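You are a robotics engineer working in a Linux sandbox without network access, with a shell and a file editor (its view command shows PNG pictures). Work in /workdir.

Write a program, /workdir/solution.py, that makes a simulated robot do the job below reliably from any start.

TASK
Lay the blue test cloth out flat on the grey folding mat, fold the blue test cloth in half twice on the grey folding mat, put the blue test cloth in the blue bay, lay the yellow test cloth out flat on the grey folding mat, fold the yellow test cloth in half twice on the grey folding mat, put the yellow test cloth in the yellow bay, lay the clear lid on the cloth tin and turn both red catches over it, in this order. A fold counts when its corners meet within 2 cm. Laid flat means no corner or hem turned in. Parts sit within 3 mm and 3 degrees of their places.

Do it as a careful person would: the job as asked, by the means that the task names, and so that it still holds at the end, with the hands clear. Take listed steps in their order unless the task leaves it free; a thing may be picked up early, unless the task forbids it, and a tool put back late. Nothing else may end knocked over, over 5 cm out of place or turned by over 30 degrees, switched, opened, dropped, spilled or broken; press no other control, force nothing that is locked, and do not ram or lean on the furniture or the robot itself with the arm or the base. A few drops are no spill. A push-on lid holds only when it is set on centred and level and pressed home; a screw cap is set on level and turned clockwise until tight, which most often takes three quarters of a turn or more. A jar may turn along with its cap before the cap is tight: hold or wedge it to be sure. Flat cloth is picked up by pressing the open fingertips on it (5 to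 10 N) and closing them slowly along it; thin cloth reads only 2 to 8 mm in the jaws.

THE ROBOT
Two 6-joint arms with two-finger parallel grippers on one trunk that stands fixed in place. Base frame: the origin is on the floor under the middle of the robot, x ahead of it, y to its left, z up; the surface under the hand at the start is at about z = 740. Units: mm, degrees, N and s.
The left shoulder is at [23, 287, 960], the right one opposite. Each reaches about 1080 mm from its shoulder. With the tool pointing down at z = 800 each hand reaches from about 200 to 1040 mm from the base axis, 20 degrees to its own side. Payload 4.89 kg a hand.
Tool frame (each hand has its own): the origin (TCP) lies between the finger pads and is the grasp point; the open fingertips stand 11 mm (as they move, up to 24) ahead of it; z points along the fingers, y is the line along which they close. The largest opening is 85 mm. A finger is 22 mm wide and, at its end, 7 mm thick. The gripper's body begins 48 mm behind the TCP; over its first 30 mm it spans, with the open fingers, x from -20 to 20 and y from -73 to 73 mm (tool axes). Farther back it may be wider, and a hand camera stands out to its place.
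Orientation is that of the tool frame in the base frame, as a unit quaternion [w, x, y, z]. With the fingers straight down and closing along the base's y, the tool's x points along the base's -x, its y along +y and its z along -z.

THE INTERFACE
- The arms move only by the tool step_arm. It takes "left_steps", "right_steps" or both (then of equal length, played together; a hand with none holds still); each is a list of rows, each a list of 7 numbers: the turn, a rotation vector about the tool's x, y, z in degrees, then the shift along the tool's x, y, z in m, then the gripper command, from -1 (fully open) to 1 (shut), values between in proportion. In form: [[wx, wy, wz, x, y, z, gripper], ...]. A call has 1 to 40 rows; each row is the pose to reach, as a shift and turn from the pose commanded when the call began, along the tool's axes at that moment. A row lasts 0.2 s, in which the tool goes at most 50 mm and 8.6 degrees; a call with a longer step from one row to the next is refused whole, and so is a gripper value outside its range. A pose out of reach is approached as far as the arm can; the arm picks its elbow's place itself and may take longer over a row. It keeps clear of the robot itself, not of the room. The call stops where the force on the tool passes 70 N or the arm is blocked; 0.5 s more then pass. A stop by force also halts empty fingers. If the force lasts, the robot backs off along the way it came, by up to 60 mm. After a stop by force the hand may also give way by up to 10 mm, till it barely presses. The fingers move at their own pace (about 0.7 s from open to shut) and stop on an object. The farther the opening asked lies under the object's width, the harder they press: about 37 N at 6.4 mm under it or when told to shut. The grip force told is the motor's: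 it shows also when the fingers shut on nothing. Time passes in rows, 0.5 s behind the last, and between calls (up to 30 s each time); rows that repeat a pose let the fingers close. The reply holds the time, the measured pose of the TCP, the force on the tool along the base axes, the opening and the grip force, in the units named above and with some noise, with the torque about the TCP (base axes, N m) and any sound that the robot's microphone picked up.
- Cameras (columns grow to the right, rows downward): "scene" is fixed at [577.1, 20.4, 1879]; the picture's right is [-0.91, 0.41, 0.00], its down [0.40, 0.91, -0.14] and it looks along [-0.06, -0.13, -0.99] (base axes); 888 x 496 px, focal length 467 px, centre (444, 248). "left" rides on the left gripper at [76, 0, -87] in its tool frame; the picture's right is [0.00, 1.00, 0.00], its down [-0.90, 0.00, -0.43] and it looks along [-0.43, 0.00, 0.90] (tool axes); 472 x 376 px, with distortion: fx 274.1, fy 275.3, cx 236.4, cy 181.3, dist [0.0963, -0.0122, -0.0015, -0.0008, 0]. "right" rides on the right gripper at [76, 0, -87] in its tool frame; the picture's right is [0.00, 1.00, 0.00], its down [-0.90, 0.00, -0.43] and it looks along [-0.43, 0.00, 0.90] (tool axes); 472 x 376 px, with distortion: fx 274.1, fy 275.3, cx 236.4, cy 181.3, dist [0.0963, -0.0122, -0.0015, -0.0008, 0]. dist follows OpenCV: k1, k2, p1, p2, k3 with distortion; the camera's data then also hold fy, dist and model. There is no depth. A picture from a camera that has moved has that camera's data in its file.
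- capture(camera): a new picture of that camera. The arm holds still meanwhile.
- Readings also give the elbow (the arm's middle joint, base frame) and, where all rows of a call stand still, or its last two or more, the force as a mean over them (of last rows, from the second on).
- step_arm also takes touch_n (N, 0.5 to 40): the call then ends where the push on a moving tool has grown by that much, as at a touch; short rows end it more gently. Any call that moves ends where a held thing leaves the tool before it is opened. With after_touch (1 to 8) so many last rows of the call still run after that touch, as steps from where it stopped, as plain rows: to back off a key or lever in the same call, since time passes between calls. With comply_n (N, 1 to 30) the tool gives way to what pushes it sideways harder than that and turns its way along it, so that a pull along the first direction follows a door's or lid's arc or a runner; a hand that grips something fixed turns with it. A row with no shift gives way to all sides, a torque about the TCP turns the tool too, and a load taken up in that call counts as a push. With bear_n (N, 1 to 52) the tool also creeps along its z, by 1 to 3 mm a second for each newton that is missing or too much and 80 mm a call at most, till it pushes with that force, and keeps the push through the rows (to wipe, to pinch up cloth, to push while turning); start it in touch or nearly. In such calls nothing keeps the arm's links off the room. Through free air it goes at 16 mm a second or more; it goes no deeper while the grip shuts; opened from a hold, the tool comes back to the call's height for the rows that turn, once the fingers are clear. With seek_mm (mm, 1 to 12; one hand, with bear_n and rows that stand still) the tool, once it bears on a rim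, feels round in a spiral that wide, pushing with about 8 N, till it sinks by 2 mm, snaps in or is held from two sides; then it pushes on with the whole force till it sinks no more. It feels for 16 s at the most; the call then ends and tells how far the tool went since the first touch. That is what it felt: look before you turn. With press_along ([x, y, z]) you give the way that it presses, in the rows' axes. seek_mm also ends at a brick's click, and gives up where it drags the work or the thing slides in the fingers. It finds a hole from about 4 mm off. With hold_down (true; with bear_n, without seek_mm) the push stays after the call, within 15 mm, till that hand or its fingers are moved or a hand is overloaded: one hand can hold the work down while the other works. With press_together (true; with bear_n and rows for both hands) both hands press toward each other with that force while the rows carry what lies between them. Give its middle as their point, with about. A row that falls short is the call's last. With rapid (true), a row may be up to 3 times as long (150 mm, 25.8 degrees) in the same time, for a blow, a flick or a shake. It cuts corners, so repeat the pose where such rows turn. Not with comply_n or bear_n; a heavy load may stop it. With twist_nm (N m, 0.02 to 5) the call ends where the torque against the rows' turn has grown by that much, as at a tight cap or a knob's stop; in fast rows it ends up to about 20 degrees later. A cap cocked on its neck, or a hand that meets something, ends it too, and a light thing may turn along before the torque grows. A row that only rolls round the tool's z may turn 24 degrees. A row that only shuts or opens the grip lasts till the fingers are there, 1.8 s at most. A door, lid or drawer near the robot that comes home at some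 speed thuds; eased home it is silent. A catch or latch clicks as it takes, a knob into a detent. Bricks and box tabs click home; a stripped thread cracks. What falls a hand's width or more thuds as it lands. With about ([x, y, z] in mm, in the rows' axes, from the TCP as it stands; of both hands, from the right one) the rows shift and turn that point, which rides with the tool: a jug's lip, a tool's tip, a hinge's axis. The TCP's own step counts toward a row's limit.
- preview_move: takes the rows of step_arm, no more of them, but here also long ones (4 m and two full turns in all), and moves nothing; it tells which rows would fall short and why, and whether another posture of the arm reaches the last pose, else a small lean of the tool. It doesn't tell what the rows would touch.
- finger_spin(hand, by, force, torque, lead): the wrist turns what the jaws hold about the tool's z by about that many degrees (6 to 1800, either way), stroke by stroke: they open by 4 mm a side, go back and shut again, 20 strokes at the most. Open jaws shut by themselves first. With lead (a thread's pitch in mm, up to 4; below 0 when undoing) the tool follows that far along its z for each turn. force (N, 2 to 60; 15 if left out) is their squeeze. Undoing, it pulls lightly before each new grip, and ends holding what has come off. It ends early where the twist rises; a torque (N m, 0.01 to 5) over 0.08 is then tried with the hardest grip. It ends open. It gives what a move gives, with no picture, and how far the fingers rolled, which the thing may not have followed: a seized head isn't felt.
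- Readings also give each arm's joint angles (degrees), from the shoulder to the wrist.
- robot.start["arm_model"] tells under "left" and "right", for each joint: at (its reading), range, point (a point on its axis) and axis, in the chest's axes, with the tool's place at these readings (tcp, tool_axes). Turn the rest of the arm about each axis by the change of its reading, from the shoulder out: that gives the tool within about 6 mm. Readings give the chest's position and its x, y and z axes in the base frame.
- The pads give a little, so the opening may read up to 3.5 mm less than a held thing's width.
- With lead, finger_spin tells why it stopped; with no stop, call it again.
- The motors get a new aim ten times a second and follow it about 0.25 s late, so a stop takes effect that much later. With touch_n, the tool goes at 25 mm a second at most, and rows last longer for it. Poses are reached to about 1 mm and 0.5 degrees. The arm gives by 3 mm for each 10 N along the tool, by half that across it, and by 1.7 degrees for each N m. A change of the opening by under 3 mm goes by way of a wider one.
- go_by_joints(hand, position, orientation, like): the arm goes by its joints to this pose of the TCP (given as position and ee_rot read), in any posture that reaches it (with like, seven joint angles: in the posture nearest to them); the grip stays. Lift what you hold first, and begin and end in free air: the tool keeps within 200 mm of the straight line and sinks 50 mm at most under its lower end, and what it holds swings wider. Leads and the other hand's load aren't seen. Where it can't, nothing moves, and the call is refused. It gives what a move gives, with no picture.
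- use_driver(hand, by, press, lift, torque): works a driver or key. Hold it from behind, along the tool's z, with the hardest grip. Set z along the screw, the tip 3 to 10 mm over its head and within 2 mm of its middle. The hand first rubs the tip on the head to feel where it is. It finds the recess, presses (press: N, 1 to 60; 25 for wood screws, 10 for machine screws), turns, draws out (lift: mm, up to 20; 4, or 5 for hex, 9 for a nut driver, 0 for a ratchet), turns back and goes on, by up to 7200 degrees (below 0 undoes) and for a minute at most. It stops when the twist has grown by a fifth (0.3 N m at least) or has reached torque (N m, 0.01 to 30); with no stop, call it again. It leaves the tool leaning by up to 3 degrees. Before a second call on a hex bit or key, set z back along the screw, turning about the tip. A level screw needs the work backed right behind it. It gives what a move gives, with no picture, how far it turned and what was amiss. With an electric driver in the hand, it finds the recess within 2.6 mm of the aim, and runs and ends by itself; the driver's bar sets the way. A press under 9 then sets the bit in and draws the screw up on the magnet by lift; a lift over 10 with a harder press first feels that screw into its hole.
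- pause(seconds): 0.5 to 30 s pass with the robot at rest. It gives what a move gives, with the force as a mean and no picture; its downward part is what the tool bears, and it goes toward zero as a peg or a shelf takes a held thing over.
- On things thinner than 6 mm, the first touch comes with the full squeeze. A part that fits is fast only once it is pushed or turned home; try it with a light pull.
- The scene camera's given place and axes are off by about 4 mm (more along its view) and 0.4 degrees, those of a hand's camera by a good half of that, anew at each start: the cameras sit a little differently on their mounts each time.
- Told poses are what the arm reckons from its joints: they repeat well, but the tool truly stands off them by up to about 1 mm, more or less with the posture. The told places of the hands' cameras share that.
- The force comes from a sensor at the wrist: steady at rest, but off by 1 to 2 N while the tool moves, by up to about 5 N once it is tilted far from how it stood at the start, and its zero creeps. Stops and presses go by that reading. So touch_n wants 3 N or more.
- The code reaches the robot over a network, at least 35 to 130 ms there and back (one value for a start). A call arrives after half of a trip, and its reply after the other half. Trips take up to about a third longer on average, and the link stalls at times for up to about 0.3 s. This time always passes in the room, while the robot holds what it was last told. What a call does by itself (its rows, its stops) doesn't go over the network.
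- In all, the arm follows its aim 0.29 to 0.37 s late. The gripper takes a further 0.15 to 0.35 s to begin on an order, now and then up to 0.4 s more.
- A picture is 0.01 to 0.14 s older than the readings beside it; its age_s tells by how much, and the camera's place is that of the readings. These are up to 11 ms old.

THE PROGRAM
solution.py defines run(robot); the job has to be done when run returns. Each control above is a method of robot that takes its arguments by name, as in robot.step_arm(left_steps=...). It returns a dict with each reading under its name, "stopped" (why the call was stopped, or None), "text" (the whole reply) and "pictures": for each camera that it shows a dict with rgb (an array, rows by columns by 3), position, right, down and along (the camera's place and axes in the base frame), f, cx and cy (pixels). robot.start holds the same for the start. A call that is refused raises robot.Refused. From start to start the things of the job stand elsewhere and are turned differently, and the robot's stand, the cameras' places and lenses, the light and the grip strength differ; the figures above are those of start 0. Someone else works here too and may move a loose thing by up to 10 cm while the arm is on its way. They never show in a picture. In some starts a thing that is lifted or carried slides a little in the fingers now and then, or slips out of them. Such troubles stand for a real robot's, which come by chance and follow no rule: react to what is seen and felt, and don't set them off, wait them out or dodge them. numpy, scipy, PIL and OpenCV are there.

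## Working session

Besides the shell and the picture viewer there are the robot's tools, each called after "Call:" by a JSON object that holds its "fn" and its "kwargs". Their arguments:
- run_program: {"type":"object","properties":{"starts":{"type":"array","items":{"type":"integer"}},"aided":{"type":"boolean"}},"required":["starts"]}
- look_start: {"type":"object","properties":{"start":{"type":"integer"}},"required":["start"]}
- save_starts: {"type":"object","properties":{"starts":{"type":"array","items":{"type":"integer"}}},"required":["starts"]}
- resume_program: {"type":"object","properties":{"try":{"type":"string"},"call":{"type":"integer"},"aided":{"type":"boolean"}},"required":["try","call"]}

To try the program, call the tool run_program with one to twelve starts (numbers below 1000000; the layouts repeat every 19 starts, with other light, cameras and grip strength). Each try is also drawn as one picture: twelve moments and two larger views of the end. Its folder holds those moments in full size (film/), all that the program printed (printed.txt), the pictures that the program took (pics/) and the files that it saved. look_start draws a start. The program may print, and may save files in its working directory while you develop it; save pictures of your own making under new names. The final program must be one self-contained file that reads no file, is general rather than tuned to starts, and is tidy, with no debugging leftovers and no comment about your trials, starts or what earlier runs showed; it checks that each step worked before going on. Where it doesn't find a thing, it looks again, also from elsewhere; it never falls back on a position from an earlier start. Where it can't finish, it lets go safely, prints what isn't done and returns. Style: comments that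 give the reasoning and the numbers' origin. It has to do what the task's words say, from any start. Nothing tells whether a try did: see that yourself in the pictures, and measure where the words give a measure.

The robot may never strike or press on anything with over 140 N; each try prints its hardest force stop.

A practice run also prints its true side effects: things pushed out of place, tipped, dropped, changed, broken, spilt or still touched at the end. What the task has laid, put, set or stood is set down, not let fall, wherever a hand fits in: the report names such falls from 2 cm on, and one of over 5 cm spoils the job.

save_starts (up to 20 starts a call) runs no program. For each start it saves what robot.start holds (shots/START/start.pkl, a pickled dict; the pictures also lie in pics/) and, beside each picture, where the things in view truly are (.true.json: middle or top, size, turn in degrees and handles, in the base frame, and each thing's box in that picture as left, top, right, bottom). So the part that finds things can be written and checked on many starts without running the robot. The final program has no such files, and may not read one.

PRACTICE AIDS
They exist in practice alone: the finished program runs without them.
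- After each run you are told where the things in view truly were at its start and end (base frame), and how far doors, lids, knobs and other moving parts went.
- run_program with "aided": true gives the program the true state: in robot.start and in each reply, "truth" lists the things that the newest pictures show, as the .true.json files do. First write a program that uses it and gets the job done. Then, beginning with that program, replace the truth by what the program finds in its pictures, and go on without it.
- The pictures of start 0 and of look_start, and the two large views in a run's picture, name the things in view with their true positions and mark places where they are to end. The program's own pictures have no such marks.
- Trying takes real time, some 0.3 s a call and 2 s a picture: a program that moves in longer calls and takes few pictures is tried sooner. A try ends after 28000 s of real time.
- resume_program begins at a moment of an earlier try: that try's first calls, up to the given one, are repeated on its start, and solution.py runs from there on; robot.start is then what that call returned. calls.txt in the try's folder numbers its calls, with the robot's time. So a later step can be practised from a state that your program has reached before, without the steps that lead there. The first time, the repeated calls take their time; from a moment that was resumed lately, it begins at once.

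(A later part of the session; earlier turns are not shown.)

```bash
cd /workdir/dev; cat p3_bench.py; cat ed.py; cat an.py; cat mock.py
```

```text
# The side wall stands 158 mm from the tin's middle and the right forearm's end 165 mm to that side of
# an upright tool, so over the tin the fingertips lean toward the wall, which swings the arm away from it.
TIN_LEAN = 9.0
LID_GRIP_Z = 774.0          # the TCP for a lid on the mat: the fingertips then stay 3 mm over its plate
WALL_Z = 787.0              # the top of the tin's walls
LID_HIGH_Z = LID_GRIP_Z + 80   # the rim then passes 10 mm over the knobs
SEAT_RISE = 39.5            # from the mat to the lid's seat; caught on a wall it stands 3 to 8 mm higher


def lid_axes(hand, yaw):
    """The tool's axes for holding a lid whose length has this heading."""
    return down(yaw) if hand == "left" else down(yaw - 90, way(yaw - 90) * TIN_LEAN)


class Bench:
    """The mat, the tin, its lid and its catches."""

    def __init__(self, arms):
        self.arms = arms
        self.mat = None
        self.grey = None
        self.tin = None

    def parked(self, hand):
        """Beside the mat, where the hand casts no shadow on it and clears the cabinet and the wall."""
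        return at(self.mat + (vec(-120, 340) if hand == "left" else vec(-60, -280)), 1020), down(), None

    def survey(self):
        """Find the mat, and on its edges the errors of the hand cameras' mounts (about 2 mm and 0.2 degrees)."""
        arms = self.arms
        for spot in ((500, -120), (620, -120), (400, -120), (500, 30), (500, -250)):
            mat = find_mat(arms.view("right", eye(at(spot, MAT_Z), 460), left=(vec(460, 330, 1080), down(), 85)))
            if mat:
                break
        else:
            raise Trouble("the mat is not in sight")
        self.mat = mat.centre
        # A mount's error turns with the hand and grows with its height, while the mat stays put.
        views = []
        for hand, offset, height, yaw, lean in (("right", (0, 0), 460, 0, -10), ("right", (0, -40), 460, -90, -5),
                                                ("right", (0, -160), 300, -90, TIN_LEAN), ("left", (0, 120), 420, -90, -5),
                                                ("left", (-110, 238), 190, -90, 15)):
            picture = arms.view(hand, eye(at(mat.centre + offset, MAT_Z), height, yaw, lean), **{OTHER[hand]: self.parked(OTHER[hand])})
            places, sides = mat_edges(picture, mat)
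            views.append((hand, picture, picture.project(np.c_[places, np.full(len(places), MAT_Z)]), sides))

        def misfits(values):
            box, mounts = Box(values[:2], values[2], np.add(MAT_SIZE, values[3])), dict(zip(HANDS, values[4:].reshape(2, 6)))
            edges = [box.misfit(Picture(seen.data, mounts[hand]).on_plane(pixels, MAT_Z), sides)
                     for hand, seen, pixels, sides in views if len(sides)]
            return np.r_[np.concatenate(edges), values[3] / 1.5, values[4:] / np.tile(np.repeat((1.5, 0.15), 3), 2)]

        values = optimize.least_squares(misfits, np.r_[mat.centre, mat.yaw, np.zeros(13)], loss="soft_l1").x
        self.mat = values[:2]
        arms.mount.update(zip(HANDS, values[4:].reshape(2, 6)))
        dbg('MOUNT', *[np.round(v, 2).tolist() for v in (values[4:10], values[10:])], [len(v[3]) for v in views])
        plan = Plan(views[0][1], self.mat - vec(0, 80), vec(160, 140), mm=4)
        self.grey = np.median(plan.rgb[plan.seen], 0)
        arms.go("left", *self.parked("left"))

    def see_tin(self, yaw=-90, gap=85):
        """The tin, its catches and the picture. The tin is loose, so it is looked at before each use."""
        for offset in ((45, -360), (130, -360), (-40, -360), (45, -260)):
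            picture = self.arms.view("right", (*eye(at(self.mat + offset, 790), 300, yaw, -np.sign(yaw) * TIN_LEAN)[:2], gap))
            catches = find_catches(picture, self.grey)
            if catches:
                front, back = (catch.pivot for catch in catches)
                self.tin = Box((front + back) / 2, heading(back - front), (358, 184))
                return self.tin, catches, picture
        raise Trouble("the tin is not in sight")

    def see_lid(self, hand, first=None):
        """Look for the lid where it was, then beside the mat and on it."""
        spots = [self.mat + offset for offset in ((60, 320), (200, 330), (-40, 280), (0, 100), (0, -80))]
        for spot in ([] if first is None else [first]) + spots[0 if hand == "left" else 3:]:
            lid = find_lid(self.arms.view(hand, eye(at(spot, MAT_Z), 420)), spot, vec(330, 330))
            if lid:
                return lid
        raise Trouble("the lid is not in sight")

    def grip_handle(self, hand, place, yaw):
        """Grip the handle that has this heading, with the TCP at this place.

        The left hand takes it across. The right hand takes it by its ends, since then it can lean while
        the lid stays level.
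        """
        arms = self.arms
        width = HANDLE[1] if hand == "left" else HANDLE[0]
        arms.go(hand, place + 32 * UP, lid_axes(hand, yaw), min(85, width + 40))
        arms.go(hand, place, step=5, touch_n=5)
        if arms.pos(hand)[2] < place[2] + 4:
            arms.go(hand, gap=0)
            if abs(arms.gap(hand) - width) < 4:
                return True
        self.let_go(hand)
        return False

    def take_lid(self, hand, lid):
        """Pick the lid from the table, after a last look in case it was moved."""
        for _ in range(6):
            yaw = wrap(lid.yaw, 180)
            pose = eye(at(lid.centre, RIM_Z), 300, *((yaw, 0) if hand == "left" else (yaw - 90, TIN_LEAN)))
            seen = find_lid(self.arms.view(hand, pose), lid.centre, vec(280, 280)) or self.see_lid(hand, lid.centre)
            moved, lid = norm(seen.centre - lid.centre) > 15, seen
            if not moved and self.grip_handle(hand, at(lid.centre, LID_GRIP_Z), yaw + wrap(lid.yaw - yaw, 180)):
                return
        raise Trouble("the lid's handle could not be gripped")

    def set_down(self, hand, place):
        """Lower the held lid until it is borne, which is expected with the TCP at this place."""
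        if self.arms.go(hand, place + 12 * UP, step=20):
            self.arms.go(hand, place - 8 * UP, step=2.5, touch_n=5)

    def let_go(self, hand):
        self.arms.move({hand: [(None, None, 85), (self.arms.pos(hand) + 70 * UP, None, None, 25)]})

    def shift_lid(self, lid, goal):
        """The left hand lays the lid at the goal, lengthwise ahead. It carries it low, in case it slips."""
        arms = self.arms
        for _ in range(4):
            self.take_lid("left", lid)
            carry = LID_GRIP_Z + 18
            # It turns where its corners, 201 mm out, miss both the cabinet and the heaps.
            turning = at(self.mat + vec(-10, 220), carry)
            if arms.move({"left": [(at(arms.pos("left"), carry), None, None, 10), (turning, None, None, 30),
                                   (None, down()), (at(goal, carry), None, None, 30)]}):
                self.set_down("left", at(goal, LID_GRIP_Z))
            self.let_go("left")
            lid = self.see_lid("left", goal)
            if norm(lid.centre - goal) < 20 and abs(wrap(lid.yaw, 180)) < 10:
                return lid
        raise Trouble("the lid could not be moved")

    def clear_mat(self):
        """Move the lid aside if it lies on the mat."""
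        self.arms.go("right", *self.parked("right"))
        lid = self.see_lid("left")
        if lid.corners()[:, 1].min() < self.mat[1] + MAT_SIZE[1] / 2 - 3:
            self.shift_lid(lid, self.mat + vec(5, 365))
        self.arms.go("left", *self.parked("left"))

    def seat_lid(self, tin):
        """Put the lid in corner first, since its rim has only 1 mm of play.

        The tilted lid dips one corner well inside the walls and slides into the tin's corner. As it is
        levelled, the walls guide the rim like the blades of scissors, and the loose tin gives a little.
        """
        arms = self.arms
        seat = at(tin.centre, LID_GRIP_Z + SEAT_RISE)
        frame = turn(UP, tin.yaw)
        corner = frame @ vec(-178, 90, WALL_Z - seat[2])

        def pose(shift, pitch, roll, step=None):
            tilt = turn(frame[:, 1], -pitch) @ turn(frame[:, 0], -roll)
            return seat + corner + frame @ shift - tilt @ corner, tilt @ lid_axes("right", tin.yaw), None, step

        # The far end must still miss its knob, 9 mm off. Sideways, a second try allows for a slide in the fingers.
        for spare in (5, 11):
            inside, home = vec(4.5, -spare, 1.5), vec(-2.5, spare - 2, 1.5)
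            if arms.move({"right": [pose(inside + 12 * UP, 2, 3, 20), (), pose(inside, 2, 3, 4), (), pose(home, 2, 3, 3),
                                    pose(home, 2, 1.5), pose(home, 2, 0), pose(home, 1.3, 0), pose(home, 0.6, 0), pose(home, 0, 0)]}):
                arms.move({"right": [pose(home - vec(-1.5, 1, 9), 0, 0, 2)]}, touch_n=5)
            if abs(arms.gap("right") - HANDLE[0]) > 4:
                return False
            if arms.pos("right")[2] < seat[2] + 1.9:
                return True
            arms.go("right", arms.pos("right") + 14 * UP)
        self.set_down("right", seat)
        return False

    def retrieve_lid(self, goal):
        """Bring back to the mat a lid that slipped out or lies askew on the tin, at whatever height and tilt."""
        arms = self.arms
        for offset in ((45, -280), (45, -360), (20, -120), (45, -280), (45, -200)):
            found = locate_handle(*(arms.view("right", eye(at(self.mat + offset + vec(x, 0), 790), 340, -90, TIN_LEAN)) for x in (-70, 70)))
            # On the mat the handle's middle is at z = 763; 3 mm more spare the fingertips a tilted plate.
            if found and self.grip_handle("right", found[0] + (LID_GRIP_Z - 760) * UP, found[1]):
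                high = max(LID_HIGH_Z, arms.pos("right")[2] + 25)
                if arms.move({"right": [(at(arms.pos("right"), high), None, None, 15), (at(goal, high), lid_axes("right", 0), None, 35)]}):
                    self.set_down("right", at(goal, LID_GRIP_Z + 3))
                    self.let_go("right")
                    break
                self.let_go("right")
        return self.see_lid("right", goal)

    def lay_lid(self):
        """Only the left hand reaches the lid and only the right one the tin, so it changes hands on the mat."""
        arms = self.arms
        meeting = self.mat + vec(10, 0)
        arms.go("right", *self.parked("right"))
        lid = self.shift_lid(self.see_lid("left"), meeting)
        arms.go("left", *self.parked("left"))
        for _ in range(5):
            tin = self.see_tin()[0]
            self.take_lid("right", lid)
            low, beside = LID_GRIP_Z + 18, tin.centre + vec(0, 215)
            seated = arms.move({"right": [(at(arms.pos("right"), low), None, None, 10), (at(beside, low), lid_axes("right", tin.yaw), None, 30),
                                          (at(beside, LID_HIGH_Z), None, None, 25), (at(tin.centre, LID_HIGH_Z), None, None, 35)]}) and self.seat_lid(tin)
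            self.let_go("right")
            if seated:
                tin, _, picture = self.see_tin()
                if any(norm(bar.centre - tin.centre) < 4.5 for bar in find_handles(picture)):
                    return
            lid = self.retrieve_lid(meeting)
        raise Trouble("the lid does not seat")

    def turn_catch(self, catch, tin):
        """Turn a knob in a loose fork, which does not drag the tin, until it clicks at its stop."""
        arms = self.arms

        def fork(z, angle, gap, step=None):
            return tips(at(catch.pivot, z), down(tin.yaw - 90 + catch.sense * angle, vec(0, -TIN_LEAN)), gap, step)

        clicked = False
        arms.move({"right": [fork(870, catch.angle, 26), fork(822, catch.angle, 26, 25)]})
        if arms.move({"right": [fork(799, catch.angle, 26, 5)]}, touch_n=5):
            arms.move({"right": [fork(799, catch.angle, 12), ()]})
            # The knob lags the 12 mm fork by about 8 degrees.
            for angle in (97, 102, 106):
                arms.move({"right": [fork(799, angle, 12), ()]})
                clicked = "click" in arms.state["text"]
                if clicked:
                    break
            arms.move({"right": [fork(799, 92, 26), ()]})
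        arms.go("right", arms.pos("right") + 70 * UP, step=25)
        return clicked

    def turn_catches(self):
        """A catch is shut when its knob is seen along the tin and it has clicked or been driven home twice."""
        sure = [0, 0]
        for _ in range(4):
            tin, catches, _ = self.see_tin()
            todo = [index for index, catch in enumerate(catches) if catch.angle < 78 or sure[index] < 2]
            if not todo:
                return
            for index in todo:
                sure[index] += 2 if self.turn_catch(catches[index], tin) else 1
        raise Trouble("a catch does not turn")
class Ed:
    def __init__(s,f): s.f=f; s.s=open(f).read()
    def rep(s,a,b,cnt=1):
        assert s.s.count(a)==cnt,(a,s.s.count(a)); s.s=s.s.replace(a,b)
    def between(s,a,b,new):
        i=s.s.index(a); j=s.s.index(b,i); s.s=s.s[:i]+new+s.s[j:]
    def save(s): open(s.f,'w').write(s.s)
import glob,re,ast,sys,numpy as np
from u import rundirs
def parse(l):
    c=np.array(ast.literal_eval(l[l.index('[['):l.index(']]')+2])); return c,float(l.split()[-2])
def pairs(c):
    best=min(([(0,1),(2,3)],[(0,3),(1,2)]),key=lambda p:sum(np.linalg.norm(c[a]-c[b]) for a,b in p))
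    best=sorted(best,key=lambda p:c[p[0],0])
    return '/'.join(f"{np.linalg.norm(c[a,:2]-c[b,:2]):.0f}:{np.linalg.norm(c[a]-c[b]):.0f}" for a,b in best)
def four(c):
    d=c[:,None]-c[None]; return f"{np.linalg.norm(d[...,:2],axis=-1).max():.0f}:{np.linalg.norm(d,axis=-1).max():.0f}"
if __name__=='__main__':
  keys=sys.argv[2:]
  for d in rundirs(sys.argv[1]):
    s=''; kw={}; t=0
    for l in open(d+'/log.txt'):
        w=l.split()
        if not w: continue
        m=re.match(r'\[\d+ \d+s t=([\d.]+)',l)
        if m: t=float(m.group(1))
        if l.startswith('TRUE'):
            c,op=parse(l)
            if w[1]=='it0': s+='\n'+d.split('start')[1]+w[2][0]+' '; last=c
            elif w[1].startswith('it'): s+=f"{op*100:.0f} "; last=c
            elif w[1]=='smooth': s+=f"~{op*100:.0f} "; last=c
            elif w[1]=='iron': s+=f"i{op*100:.0f} "; last=c
            elif w[1]=='fold1': s+=f"| z{max(last[:,2])-742:.0f} F1 {pairs(c)} "
            elif w[1]=='press1': s+=f'P '
            elif w[1] in('fold2','relay','bay'): s+=f"{w[1].replace('fold','F').replace('relay','r')} {four(c)} "
            if w[1]=='bay': s+=' '.join(kw.get(k,'') for k in keys)
        elif l.startswith('KW'): kw=dict(x.split('=') for x in w[1:])
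        elif l.startswith('CHOICE'): s+= ('B' if w[1]=='points' else w[1][0])+'>'
        elif l.startswith('GRIP'):
            g=[float(x) for x in w[1:3] if x[0] in '-0123456789']; s+=('!' if min(g)<=1 else '#' if max(g)>5.5 else '')
        elif l.startswith('FLIP'): s+='F'
        elif l.startswith('FETCH'): s+='f>'
        elif l.startswith('BARE'): s+=f"b{float(w[1]):.0f} "
        elif l.startswith('BUNDLE'): s+=f"w{float(w[1]):.0f} "
        elif l.startswith('HANG'): s+=f"[{kw.get('hold','')}{kw.get('flip','')[:1].replace('1','')} {float(w[1]):.0f} {float(w[2]):.0f} {w[4]}] "
        elif l.startswith('STOWED'): s+=f"S({float(w[1]):.0f} {float(w[2]):.0f} {float(w[3]):.0f}) "
        elif l.startswith('FISH'): s+='FISH '
        elif l.startswith('REDO'): s+='REDO'
        elif l.startswith('DONE'): s+=' DONE'
        elif 'STOP' in l and 'touch_n' not in l: s+='(stop)' if 'limit' in l else '(slip)'
        elif 'out of reach' in l: s+='(reach)'
        elif 'Error' in l or 'Trouble:' in l: s+=l.strip()[-50:]
    print((s[1:] if s[:1]=='\n' else s)+f' t={t:.0f}')
# a teleporting robot, to catch exceptions and refused rows offline
import numpy as np, sys, pickle, glob
from scipy.spatial.transform import Rotation as R
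from look import items
import importlib.util
def load():
    spec=importlib.util.spec_from_file_location('sol','../solution.py'); m=importlib.util.module_from_spec(spec); spec.loader.exec_module(m)
    m.dbg=lambda *a: None; m.tell=lambda *a: None; m.enough=lambda a: None
    return m
class Fake:
    class Refused(Exception): pass
    def __init__(s,cap):
        s.st={h+k:v for h,y in(('left',200),('right',-300)) for k,v in(('_position',[500,y,1000]),('_ee_rot',[0,0,1,0]),('_finger_gap',85),('_ft_force',[0,0,0]))}; s.start=dict(s.st); s.cap=cap; s.t=0; s.trace=[]
    def capture(s,camera): return dict(s.st,pictures={camera:s.cap['pic']})
    def step_arm(s,**kw):
        for h in('left','right'):
            rows=kw.get(h+'_steps')
            if rows is None: continue
            rows=np.array(rows); assert len(rows)<=40 and np.abs(rows[:,6]).max()<=1
            d=np.diff(np.vstack([np.zeros(3),rows[:,3:6]]),axis=0); assert np.linalg.norm(d,axis=1).max()<=0.05,d
            rr=R.from_rotvec(np.vstack([np.zeros(3),rows[:,:3]]),degrees=True); assert np.degrees((rr[:-1].inv()*rr[1:]).magnitude()).max()<=8.6
            w,x,y,z=s.st[h+'_ee_rot']; r=R.from_quat([x,y,z,w]); p=np.array(s.st[h+'_position'])+r.apply(rows[-1,3:6]*1000)
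            x,y,z,w=(r*rr[-1]).as_quat(); s.st[h+'_ee_rot']=[w,x,y,z]; s.st[h+'_position']=p.tolist(); s.st[h+'_finger_gap']=max(2,(1-rows[-1,6])*42.5)
            s.st[h+'_ft_force']=[0,0,6.0 if p[2]<768 else 0]; s.trace.append((h,np.round(p).tolist()))
        s.t+=len(kw.get("left_steps") or kw["right_steps"])*.2+.6
        return dict(s.st,stopped=None,text='')
def setup(m,it):
    r=Fake(it['cap']); a=m.Arms(r); b=m.Bench(a)
    b.mat=np.array(it['cap']['truth']['grey folding mat']['top'][:2]); b.grey=(1,1,1); b.tin=m.Box(b.mat+m.vec(45,-360),0,(358,184)); b.see_tin=lambda *a: (b.tin,None,None)
    f=m.Folder(a,b,it['colour']); o=f.look(it['c'][:,:2].mean(0)); return r,f,o
if __name__=='__main__':
    m=load(); m.OPT.update(first=1,flip=-1,hold='D')
    for it in items('064_start134'):
        if 'grey folding mat' not in it['cap']['truth']: continue
        t=it['tag']
        if t in('bay','near','carry','packet','hang','rock','drag','hover'): continue
        r,f,o=setup(m,it)
        if t=='it0': f.fetch(o,m.flank); f.fetch(o,m.nip)
        elif t[:2]=='it':
            for g in (m.flank,m.nip):
                p=f.choose(o,g)
                if p: f.spread(o,p,False)
        elif t=='smooth': f.wipe(o); f.fold_once(o)
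        elif t=='fold1': f.fold_again(o); print(r.trace[-6:]); f.unfold(o)
        elif t=='fold2':
            h=f.scoop(o); f.hangs_well(); f.lay_again(h); print(r.trace[-3:])
            f.bench.see_tin=lambda *a: (f.bench.tin,None,m.Picture(it['cap']['pic']))
            h=f.scoop(o); f.lay_in_bay(h); print(r.trace[-3:], f.bay(f.sense).centre, f.is_stowed()); f.fish()
        print(t,round(r.t),end='; ')
```

```bash
cd /workdir/dev; python3 an.py 065; ls -t | head -20; cat t50.py; cat t47.py
```

```text
144b f>49 h>62 B>91 ~96 i98 q>96 ~99 | z4 F1 6:6/3:3 b0 F2 11:11 [D- 67 32 2.4] r 10:10 [A- 66 15 2.4] r 7:7 [A- 67 26 2.4] r 13:13 [A 65 9 2.8] bay 10:11 S(100 5 0) 
144y f>47 B>68 B>89 ~95 q>96 ~98 | z1 F1 5:5/11:11 b-0 F2 14:17 [D- 66 37 2.4] r 27:27 [A- 67 42 1.6] r 38:39 [A 69 41 2.0] r 39:39 [D 71 45 2.4] bay 69:69 S(100 4 0)  t=608
145b f>41 B>62 B>90 ~96 q>(stop)92 ~99 | z9 F1 2:5/2:7 b-0 F2 13:14 [D 73 25 2.4] r 9:10 [A- 70 11 2.4] r 7:9 [D 69 9 2.4] r 7:9 [A- 69 13 2.4] bay 9:11 S(100 4 2) 
145y f>28 B>68 B>92 ~95 q>92 ~99 | z1 F1 3:3/6:6 b-1 F2 16:16 [D- 69 61 3.2] r 38:38 [D 68 26 3.5] r 8:9 [D- 69 13 2.7] r 10:10 [A- 68 11 2.7] bay 10:11 S(100 5 1)  t=626
146b f>38 h>75 B>92 ~95 q>90 ~99 i100 | z5 F1 4:7/2:6 b-0 F2 11:12 [A- 73 19 2.3] r 8:10 [D 68 10 2.7] r 6:10 [A 65 11 2.7] r 6:9 [D 65 15 2.7] bay 9:10 S(100 4 0) 
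146y f>31 B>(reach)31 f>32 B>38 B>72 B>72 n>68 f>!67 B>#66 <run_path>.Trouble: time t=529
147b f>49 h>#79 h>82 h>92 ~100 | z2 F1 2:2/5:5 b-1 F2 97:97 REDO
147b B>27 n>24 f>39 B>41 n>(slip)!37 f>49 B>60 B>47 n>77 B>73 n>(slip)!78 B>94 ~96 i96 <run_path>.Trouble: time t=547
148b f>39 B>50 B>93 ~100 | z1 F1 4:4/2:2 b0 F2 10:10 [D- 68 14 2.5] r 5:7 [A -28 11 2.8] r 7:7 [A 67 7 2.8] r 7:8 [A- 64 8 2.8] bay 6:6 S(100 3 1) 
148y f>30 B>#42 B>(slip)!39 n>37 f>30 B>#43 B>81 B>87 q>#45 n>45 <run_path>.Trouble: time t=523
149b f>36 B>#70 h>98 | z7 F1 9:9/11:11 b-2 F2 61:61 [A- 62 35 2.0] r 28:28 [D- 69 15 2.3] r 14:14 [D 68 13 2.7] r 11:11 [D- 67 18 2.7] bay 12:12 S(100 4 1) 
149y f>53 h>90 ~99 | z25 F1 1:1/6:6 b0 F2 12:12 [D 72 28 2.7] r 9:9 [A 69 30 2.3] r 8:8 [D- 71 21 2.7] r 6:6 [D- 67 14 3.1] bay 7:7 S(100 3 1) FISH (stop)(slip)!!bay 11:11 S(100 4 2)  t=595
150b f>38 B>37 n>44 B>50 B>83 h>83 n>!81 f>(slip)!80 h>87 q>97 ~98 | z2 F1 1:1/2:2 b-0 F2 17:17 [A 71 47 2.1] r 13:13 [A- 70 15 2.3] r 11:14 [A 71 10 2.7] r 5:7 [D 68 15 2.3] bay 16:16 S(100 5 1) 
150y f>34 B>45 <run_path>.Trouble: time t=528
151b f>63 h>68 h>94 ~100 | z3 F1 4:5/3:3 b-2 F2 114:114 REDO
151b B>33 n>36 f>30 B>44 B>73 B>73 n>(slip)!72 f>!71 B>83 h>95 ~98 i100 | z6 F1 4:4/3:3 b0 #| z6 F1 9:9/6:6 REDO<run_path>.Trouble: time t=532
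152b f>51 h>65 B>75 h>87 q>93 ~100 | z1 F1 2:2/5:5 b0 F2 10:10 [A- 67 37 2.0] r 11:12 [D 68 27 2.4] r 10:11 [A- 67 20 2.8] r 6:8 [D- 66 17 2.8] bay 9:9 S(100 4 0) 
152y f>33 B>38 B>39 n>39 f>36 B>41 B>#42 n>46 <run_path>.Trouble: time t=522
153b f>58 h>60 n>(slip)!58 f>40 B>37 n>#34 f>41 B>69 B>92 ~93 q>97 ~99 | z16 F1 11:11/11:15 b-0 F2 34:38 [A- 69 48 1.7] r 100:100 REDO
153b B>95 ~96 q>98 ~100 | z18 F1 11:16/15:15 b-4 F2 26:27 #[D- 69 36 2.3] r 61:61 [A- 61 48 1.7] r 117:117 REDO<run_path>.Trouble: time t=644
154b f>40 B>56 B>#62 B>92 ~97 | z7 F1 5:6/4:8 b-0 (slip)!| z7 F1 8:8/2:4 REDO
154b B>42 n>79 h>94 ~87 q>#94 ~97 i99 | z10 F1 5:11/4:4 b0 F2 18:19 [A- 70 24 2.2] r 14:16 [D- 74 24 1.4] r 14:16 [D 69 14 2.2] r 12:14 [A 69 17 2.2] bay 15:16 S(100 4 0) <run_path>.Trouble: time t=551
155b f>42 B>49 B>90 ~100 | z12 F1 5:5/4:5 b-0 (slip)!| z12 F1 6:6/5:5 REDO
155b B>72 B>96 ~99 (slip)!REDO
155b ~93 q>94 ~100 | z1 F1 4:4/5:5 b0 (slip)!| z1 F1 2:2/8:9 REDO
155b B>45 B>#63 B>76 h>83 q>87 ~92 <run_path>.Trouble: time t=541
t51.py
t50.py
t49.py
t48.py
t47.py
cases.pkl
t46.py
t45.py
an.py
mock.py
f2.py
p4_cloth.py
p3_bench.py
t44.py
t43.py
p2_see.py
p4_064.py
t42.py
t41.py
t40.py
import sys,re,ast,numpy as np
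from u import rundirs
from an import parse,four
rows=[]
for run in sys.argv[1].split(','):
  for d in rundirs(run):
    L=open(d+'/log.txt').read().split('\n'); kw=''
    for i,l in enumerate(L):
        if l.startswith('KW'): kw=' '.join(x for x in l.split() if x.startswith(('drag','inset')))
        if l.startswith('TRUE fold1'): c=parse(l)[0]; col=l.split()[2][0]
        if l.startswith('TRUE hover'):
            h0=[float(x.split()[1]) for x in L[i-2:i]]; s=''; hem=[]; felt=[]; res=''
            for x in L[i+1:]:
                if x.startswith('FELT left'): felt.append(float(x.split()[2]))
                if 'step_arm' in x: prev=x
                if x.startswith('HEM'):
                    hem.append(float(x.split()[1]))
                    if len(hem)%2==0: s+=f" F{re.search(r'l:[^F]*F(\[[^\]]*\])',prev).group(1)} hem{hem[-2]-h0[0]:.1f},{hem[-1]-h0[1]:.1f}"
                if x.startswith('GRIP'): res+=x[4:]
                if 'STOP' in x: res+=' ['+x.split('STOP')[1][11:42]+']'
                if x.startswith(('TRUE fold2','TRUE fold1')): res+=' -> '+four(parse(x)[0]); break
            b=np.sort(c[:,1]); 
            rows.append((hem[1]-h0[1]+hem[0]-h0[0] if hem else 0,f"{d.split('runs/')[1].replace('_start','_')}{col} {kw} felt{felt[:-1]}{s} |{res}"))
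for r in sorted(rows): print(r[1])
import pickle,numpy as np,mock,sys
m=mock.load()
def folder(c,m=m):
    o=m.Outline.__new__(m.Outline); o.__dict__.update(c['o']); o.corners=[m.Corner(**k) for k in c['o']['corners']]
    b=m.Bench(None); b.mat=c['mat']; b.tin=m.Box(b.mat+m.vec(45,-360),0,(358,184)); f=m.Folder(None,b,c['colour']); f.held=c['held']; return f,o
C=pickle.load(open('cases.pkl','rb'))
if __name__=='__main__':
  for c in C:
    if c['name']+c['tag'] in sys.argv[1:]:
        f,o=folder(c); print(c['name'],c['tag'],c['kind'],'held',np.round(c['held']).tolist(),'mat',c['mat'])
        tr=lambda p: m.norm(p-f.held[0]) if len(f.held)==1 else abs(m.cross(m.unit(f.held[1]-f.held[0]),p-f.held[0]))
        far=max(map(tr,o.points))
        for k in o.corners:
            d=np.linalg.norm(c['c'][:,:2]-k.tip,axis=1)
            print('  ',k.tip.round(),'ang %.0f'%k.angle,np.round(k.edges),'share %.2f'%(tr(k.tip)/far),'true',d.argmin(),round(d.min()),[f.is_free(m.flank(k,s)) for s in (1,-1)])
```

```bash
cd /workdir/dev; python3 t50.py 064,065 | cut -c1-230
```

```text
064_140y drag=13 inset=15 felt[1.9] F[0.0, 2.4, 3.7] hem-2.5,-0.5 | 1.7 2.3 -> 11:11
064_135b drag=9 inset=8 felt[1.5] F[0.7, 1.6, 2.5] hem-0.5,-1.0 | 1.6 2.4 -> 16:16
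065_152b  felt[1.6] F[0.9, 2.7, 3.8] hem-1.5,0.0 | 1.6 2.8 -> 10:10
065_154b  felt[2.8] F[-0.4, 1.8, 3.6] hem-0.5,-0.5 | 1.4 2.5 -> 18:19
064_140b drag=13 inset=8 felt[2.4] F[-0.8, 1.2, 4.0] hem0.5,-1.0 | 1.2 3.2 -> 17:19
065_146b  felt[2.3] F[1.0, 0.5, 4.2] hem0.0,-0.5 | 1.6 2.7 -> 11:12
065_154b  felt[2.6] F[-0.5, 1.9, 3.7] hem-0.5,0.0 | [ row 6 (right hand): the held t] 0.0 2.5 -> 236:236
064_132y drag=13 inset=3 felt[] | [ row 5 (right hand): the held t] -> 273:273
064_133b drag=9 inset=3 felt[] | [ row 5 (right hand): the held t] -> 276:276
064_134b drag=9 inset=15 felt[3.0] F[-0.1, 2.2, 5.1] hem0.0,0.0 | 1.6 2.7 -> 15:16
064_134y drag=9 inset=15 felt[3.7] F[-0.1, 2.0, 4.8] hem0.5,-0.5 | 2.0 2.3 -> 15:15
064_136y drag=13 inset=3 felt[] | [ row 5 (right hand): the held t] -> 274:274
064_136y drag=9 inset=3 felt[] | [ row 5 (right hand): the held t] -> 273:273
064_137b drag=13 inset=3 felt[] | [ row 5 (right hand): the held t] -> 276:276
064_138b drag=13 inset=3 felt[] | [ row 5 (right hand): the held t] -> 270:270
064_138b drag=13 inset=3 felt[] | [ row 5 (right hand): the held t] -> 273:273
064_139y drag=9 inset=3 felt[] | [ row 5 (right hand): the held t] -> 278:278
064_140b drag=13 inset=3 felt[] | [ row 5 (right hand): the held t] -> 275:275
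064_140b drag=13 inset=3 felt[] | [ row 5 (right hand): the held t] -> 276:276
064_141b drag=9 inset=3 felt[] | [ row 5 (right hand): the held t] -> 271:271
064_141b drag=9 inset=3 felt[] | [ row 5 (right hand): the held t] -> 272:272
064_141b drag=9 inset=3 felt[] | [ row 5 (right hand): the held t] -> 275:275
065_153b  felt[2.8] F[-0.4, 1.2, 2.7] hem0.0,0.0 | 1.7 1.7 -> 34:38
064_133y drag=13 inset=8 felt[3.8] F[0.6, 1.2, 2.6] hem0.5,0.0 | 1.6 3.2 -> 14:15
064_135y drag=9 inset=8 felt[1.1] F[0.4, 2.4, 2.7] hem0.0,0.5 | 1.6 1.9 -> 17:17
064_143y drag=9 inset=15 felt[1.8] F[-0.6, 1.8, 3.9] hem0.0,0.5 | 2.0 2.4 -> 25:25
065_150b  felt[2.8] F[0.5, 1.6, 2.7] hem0.0,0.5 | 1.7 2.7 -> 17:17
065_144b  felt[2.1] F[-0.3, 2.2, 3.0] hem0.5,0.5 | 1.6 2.0 -> 11:11
065_145b  felt[1.8] F[0.5, 1.6, 3.3] hem1.0,0.0 | 1.6 3.2 -> 13:14
065_151b  felt[-0.1, 2.9] F[-0.6, 1.6, 5.9] hem0.5,0.5 | 5.6 2.4 -> 240:240
064_133b drag=9 inset=8 felt[3.0] F[-0.3, 0.9, 3.5] hem1.0,0.5 | 1.6 2.3 -> 21:21
064_137b drag=13 inset=15 felt[2.7] F[-0.9, 2.4, 3.3] hem0.5,1.0 | 2.0 2.5 -> 16:16
064_137b drag=9 inset=8 felt[0.7, 4.7] F[-0.7, 2.9, 4.8] hem1.0,0.5 | 0.0 2.5 -> 241:241
064_138b drag=13 inset=8 felt[0.1, 3.8] F[-2.1, 2.3, 6.0] hem1.0,0.5 | 1.6 2.4 -> 13:13
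064_142y drag=13 inset=8 felt[2.4] F[-0.4, 1.6, 3.8] hem1.0,0.5 | 1.7 3.1 -> 17:17
064_143b drag=13 inset=8 felt[2.9] F[0.3, 2.2, 3.4] hem0.5,1.0 | 1.5 1.5 -> 8:8
065_149b  felt[3.6] F[0.8, 1.4, 2.8] hem0.5,1.5 F[0.2, 1.3, 3.5] hem1.0,2.5 | 2.0 2.0 -> 61:61
065_155b  felt[1.4] F[0.1, 1.1, 3.4] hem1.0,1.0 | [ row 2 (left hand): the held th] 1.5 0.0 -> 264:264
065_155b  felt[2.8] F[-0.2, 1.6, 3.0] hem1.0,1.0 | [ row 2 (left hand): the held th] 1.5 0.0 -> 264:264
065_144y  felt[2.6] F[-0.9, 1.9, 4.1] hem2.0,1.0 F[-0.2, 1.8, 4.5] hem2.0,1.0 | 1.6 2.4 -> 14:17
065_145y  felt[0.6, 4.0] F[0.2, 1.7, 4.4] hem2.0,1.0 F[0.0, 1.7, 4.2] hem2.0,0.5 | 1.6 3.2 -> 16:16
065_149y  felt[1.5] F[0.2, 0.4, 2.6] hem1.0,2.0 F[0.4, 0.4, 2.3] hem1.0,2.5 | 1.6 3.1 -> 12:12
064_136b drag=13 inset=8 felt[3.7] F[0.4, 2.4, 3.3] hem1.5,4.0 F[0.1, 4.3, 4.9] hem2.5,7.0 F[1.3, 6.3, 4.3] hem3.5,7.5 | 1.6 1.6 -> 150:150
065_153b  felt[3.4] F[0.1, 2.6, 4.3] hem0.5,5.0 F[-1.5, 4.4, 4.6] hem0.5,6.5 F[-0.9, 5.5, 3.0] hem0.5,6.0 | 2.0 2.0 -> 26:27
064_141b drag=9 inset=8 felt[1.3] F[0.2, 1.4, 2.6] hem4.0,2.5 F[-0.6, 1.6, 1.6] hem4.0,2.5 | 1.7 2.5 -> 38:38
064_139b drag=13 inset=15 felt[1.2] F[0.0, 1.9, 3.0] hem5.5,2.0 F[-0.3, 1.3, 2.7] hem5.5,2.5 | 1.9 2.6 -> 11:17
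064_132b drag=9 inset=8 felt[-0.2, 3.7] F[0.0, 3.6, 6.0] hem6.5,2.0 F[0.1, 4.3, 5.6] hem11.5,6.0 F[-0.3, 6.3, 5.5] hem12.0,6.0 | 1.7 2.3 -> 25:25
065_148b  felt[1.1] F[-0.6, 3.0, 3.1] hem5.0,5.5 F[-0.1, 3.2, 3.1] hem5.5,5.5 | 1.5 2.8 -> 10:10
064_142b drag=9 inset=8 felt[2.2] F[0.7, 2.4, 3.5] hem6.5,5.0 F[-0.2, 4.2, 3.2] hem12.0,11.0 F[0.2, 9.9, 3.1] hem17.5,13.5 | 1.7 2.0 -> 93:93
065_147b  felt[-0.2, 4.0] F[-1.3, 4.5, 7.1] hem6.5,5.0 F[-0.5, 5.0, 6.2] hem12.5,11.0 F[-0.6, 10.4, 6.6] hem17.5,16.5 | 1.7 2.0 -> 97:97
064_139y drag=9 inset=8 felt[1.5] F[0.1, 3.1, 3.7] hem7.0,8.0 F[0.0, 5.7, 3.8] hem14.0,15.5 F[-0.8, 12.9, 3.9] hem16.5,19.5 | 1.6 2.9 -> 19:20
065_151b  felt[0.1, 2.9] F[-0.2, 3.0, 4.1] hem7.5,9.0 F[0.4, 7.6, 4.3] hem14.5,16.0 F[1.5, 13.8, 6.2] hem19.0,21.0 | 1.6 1.6 -> 114:114
```

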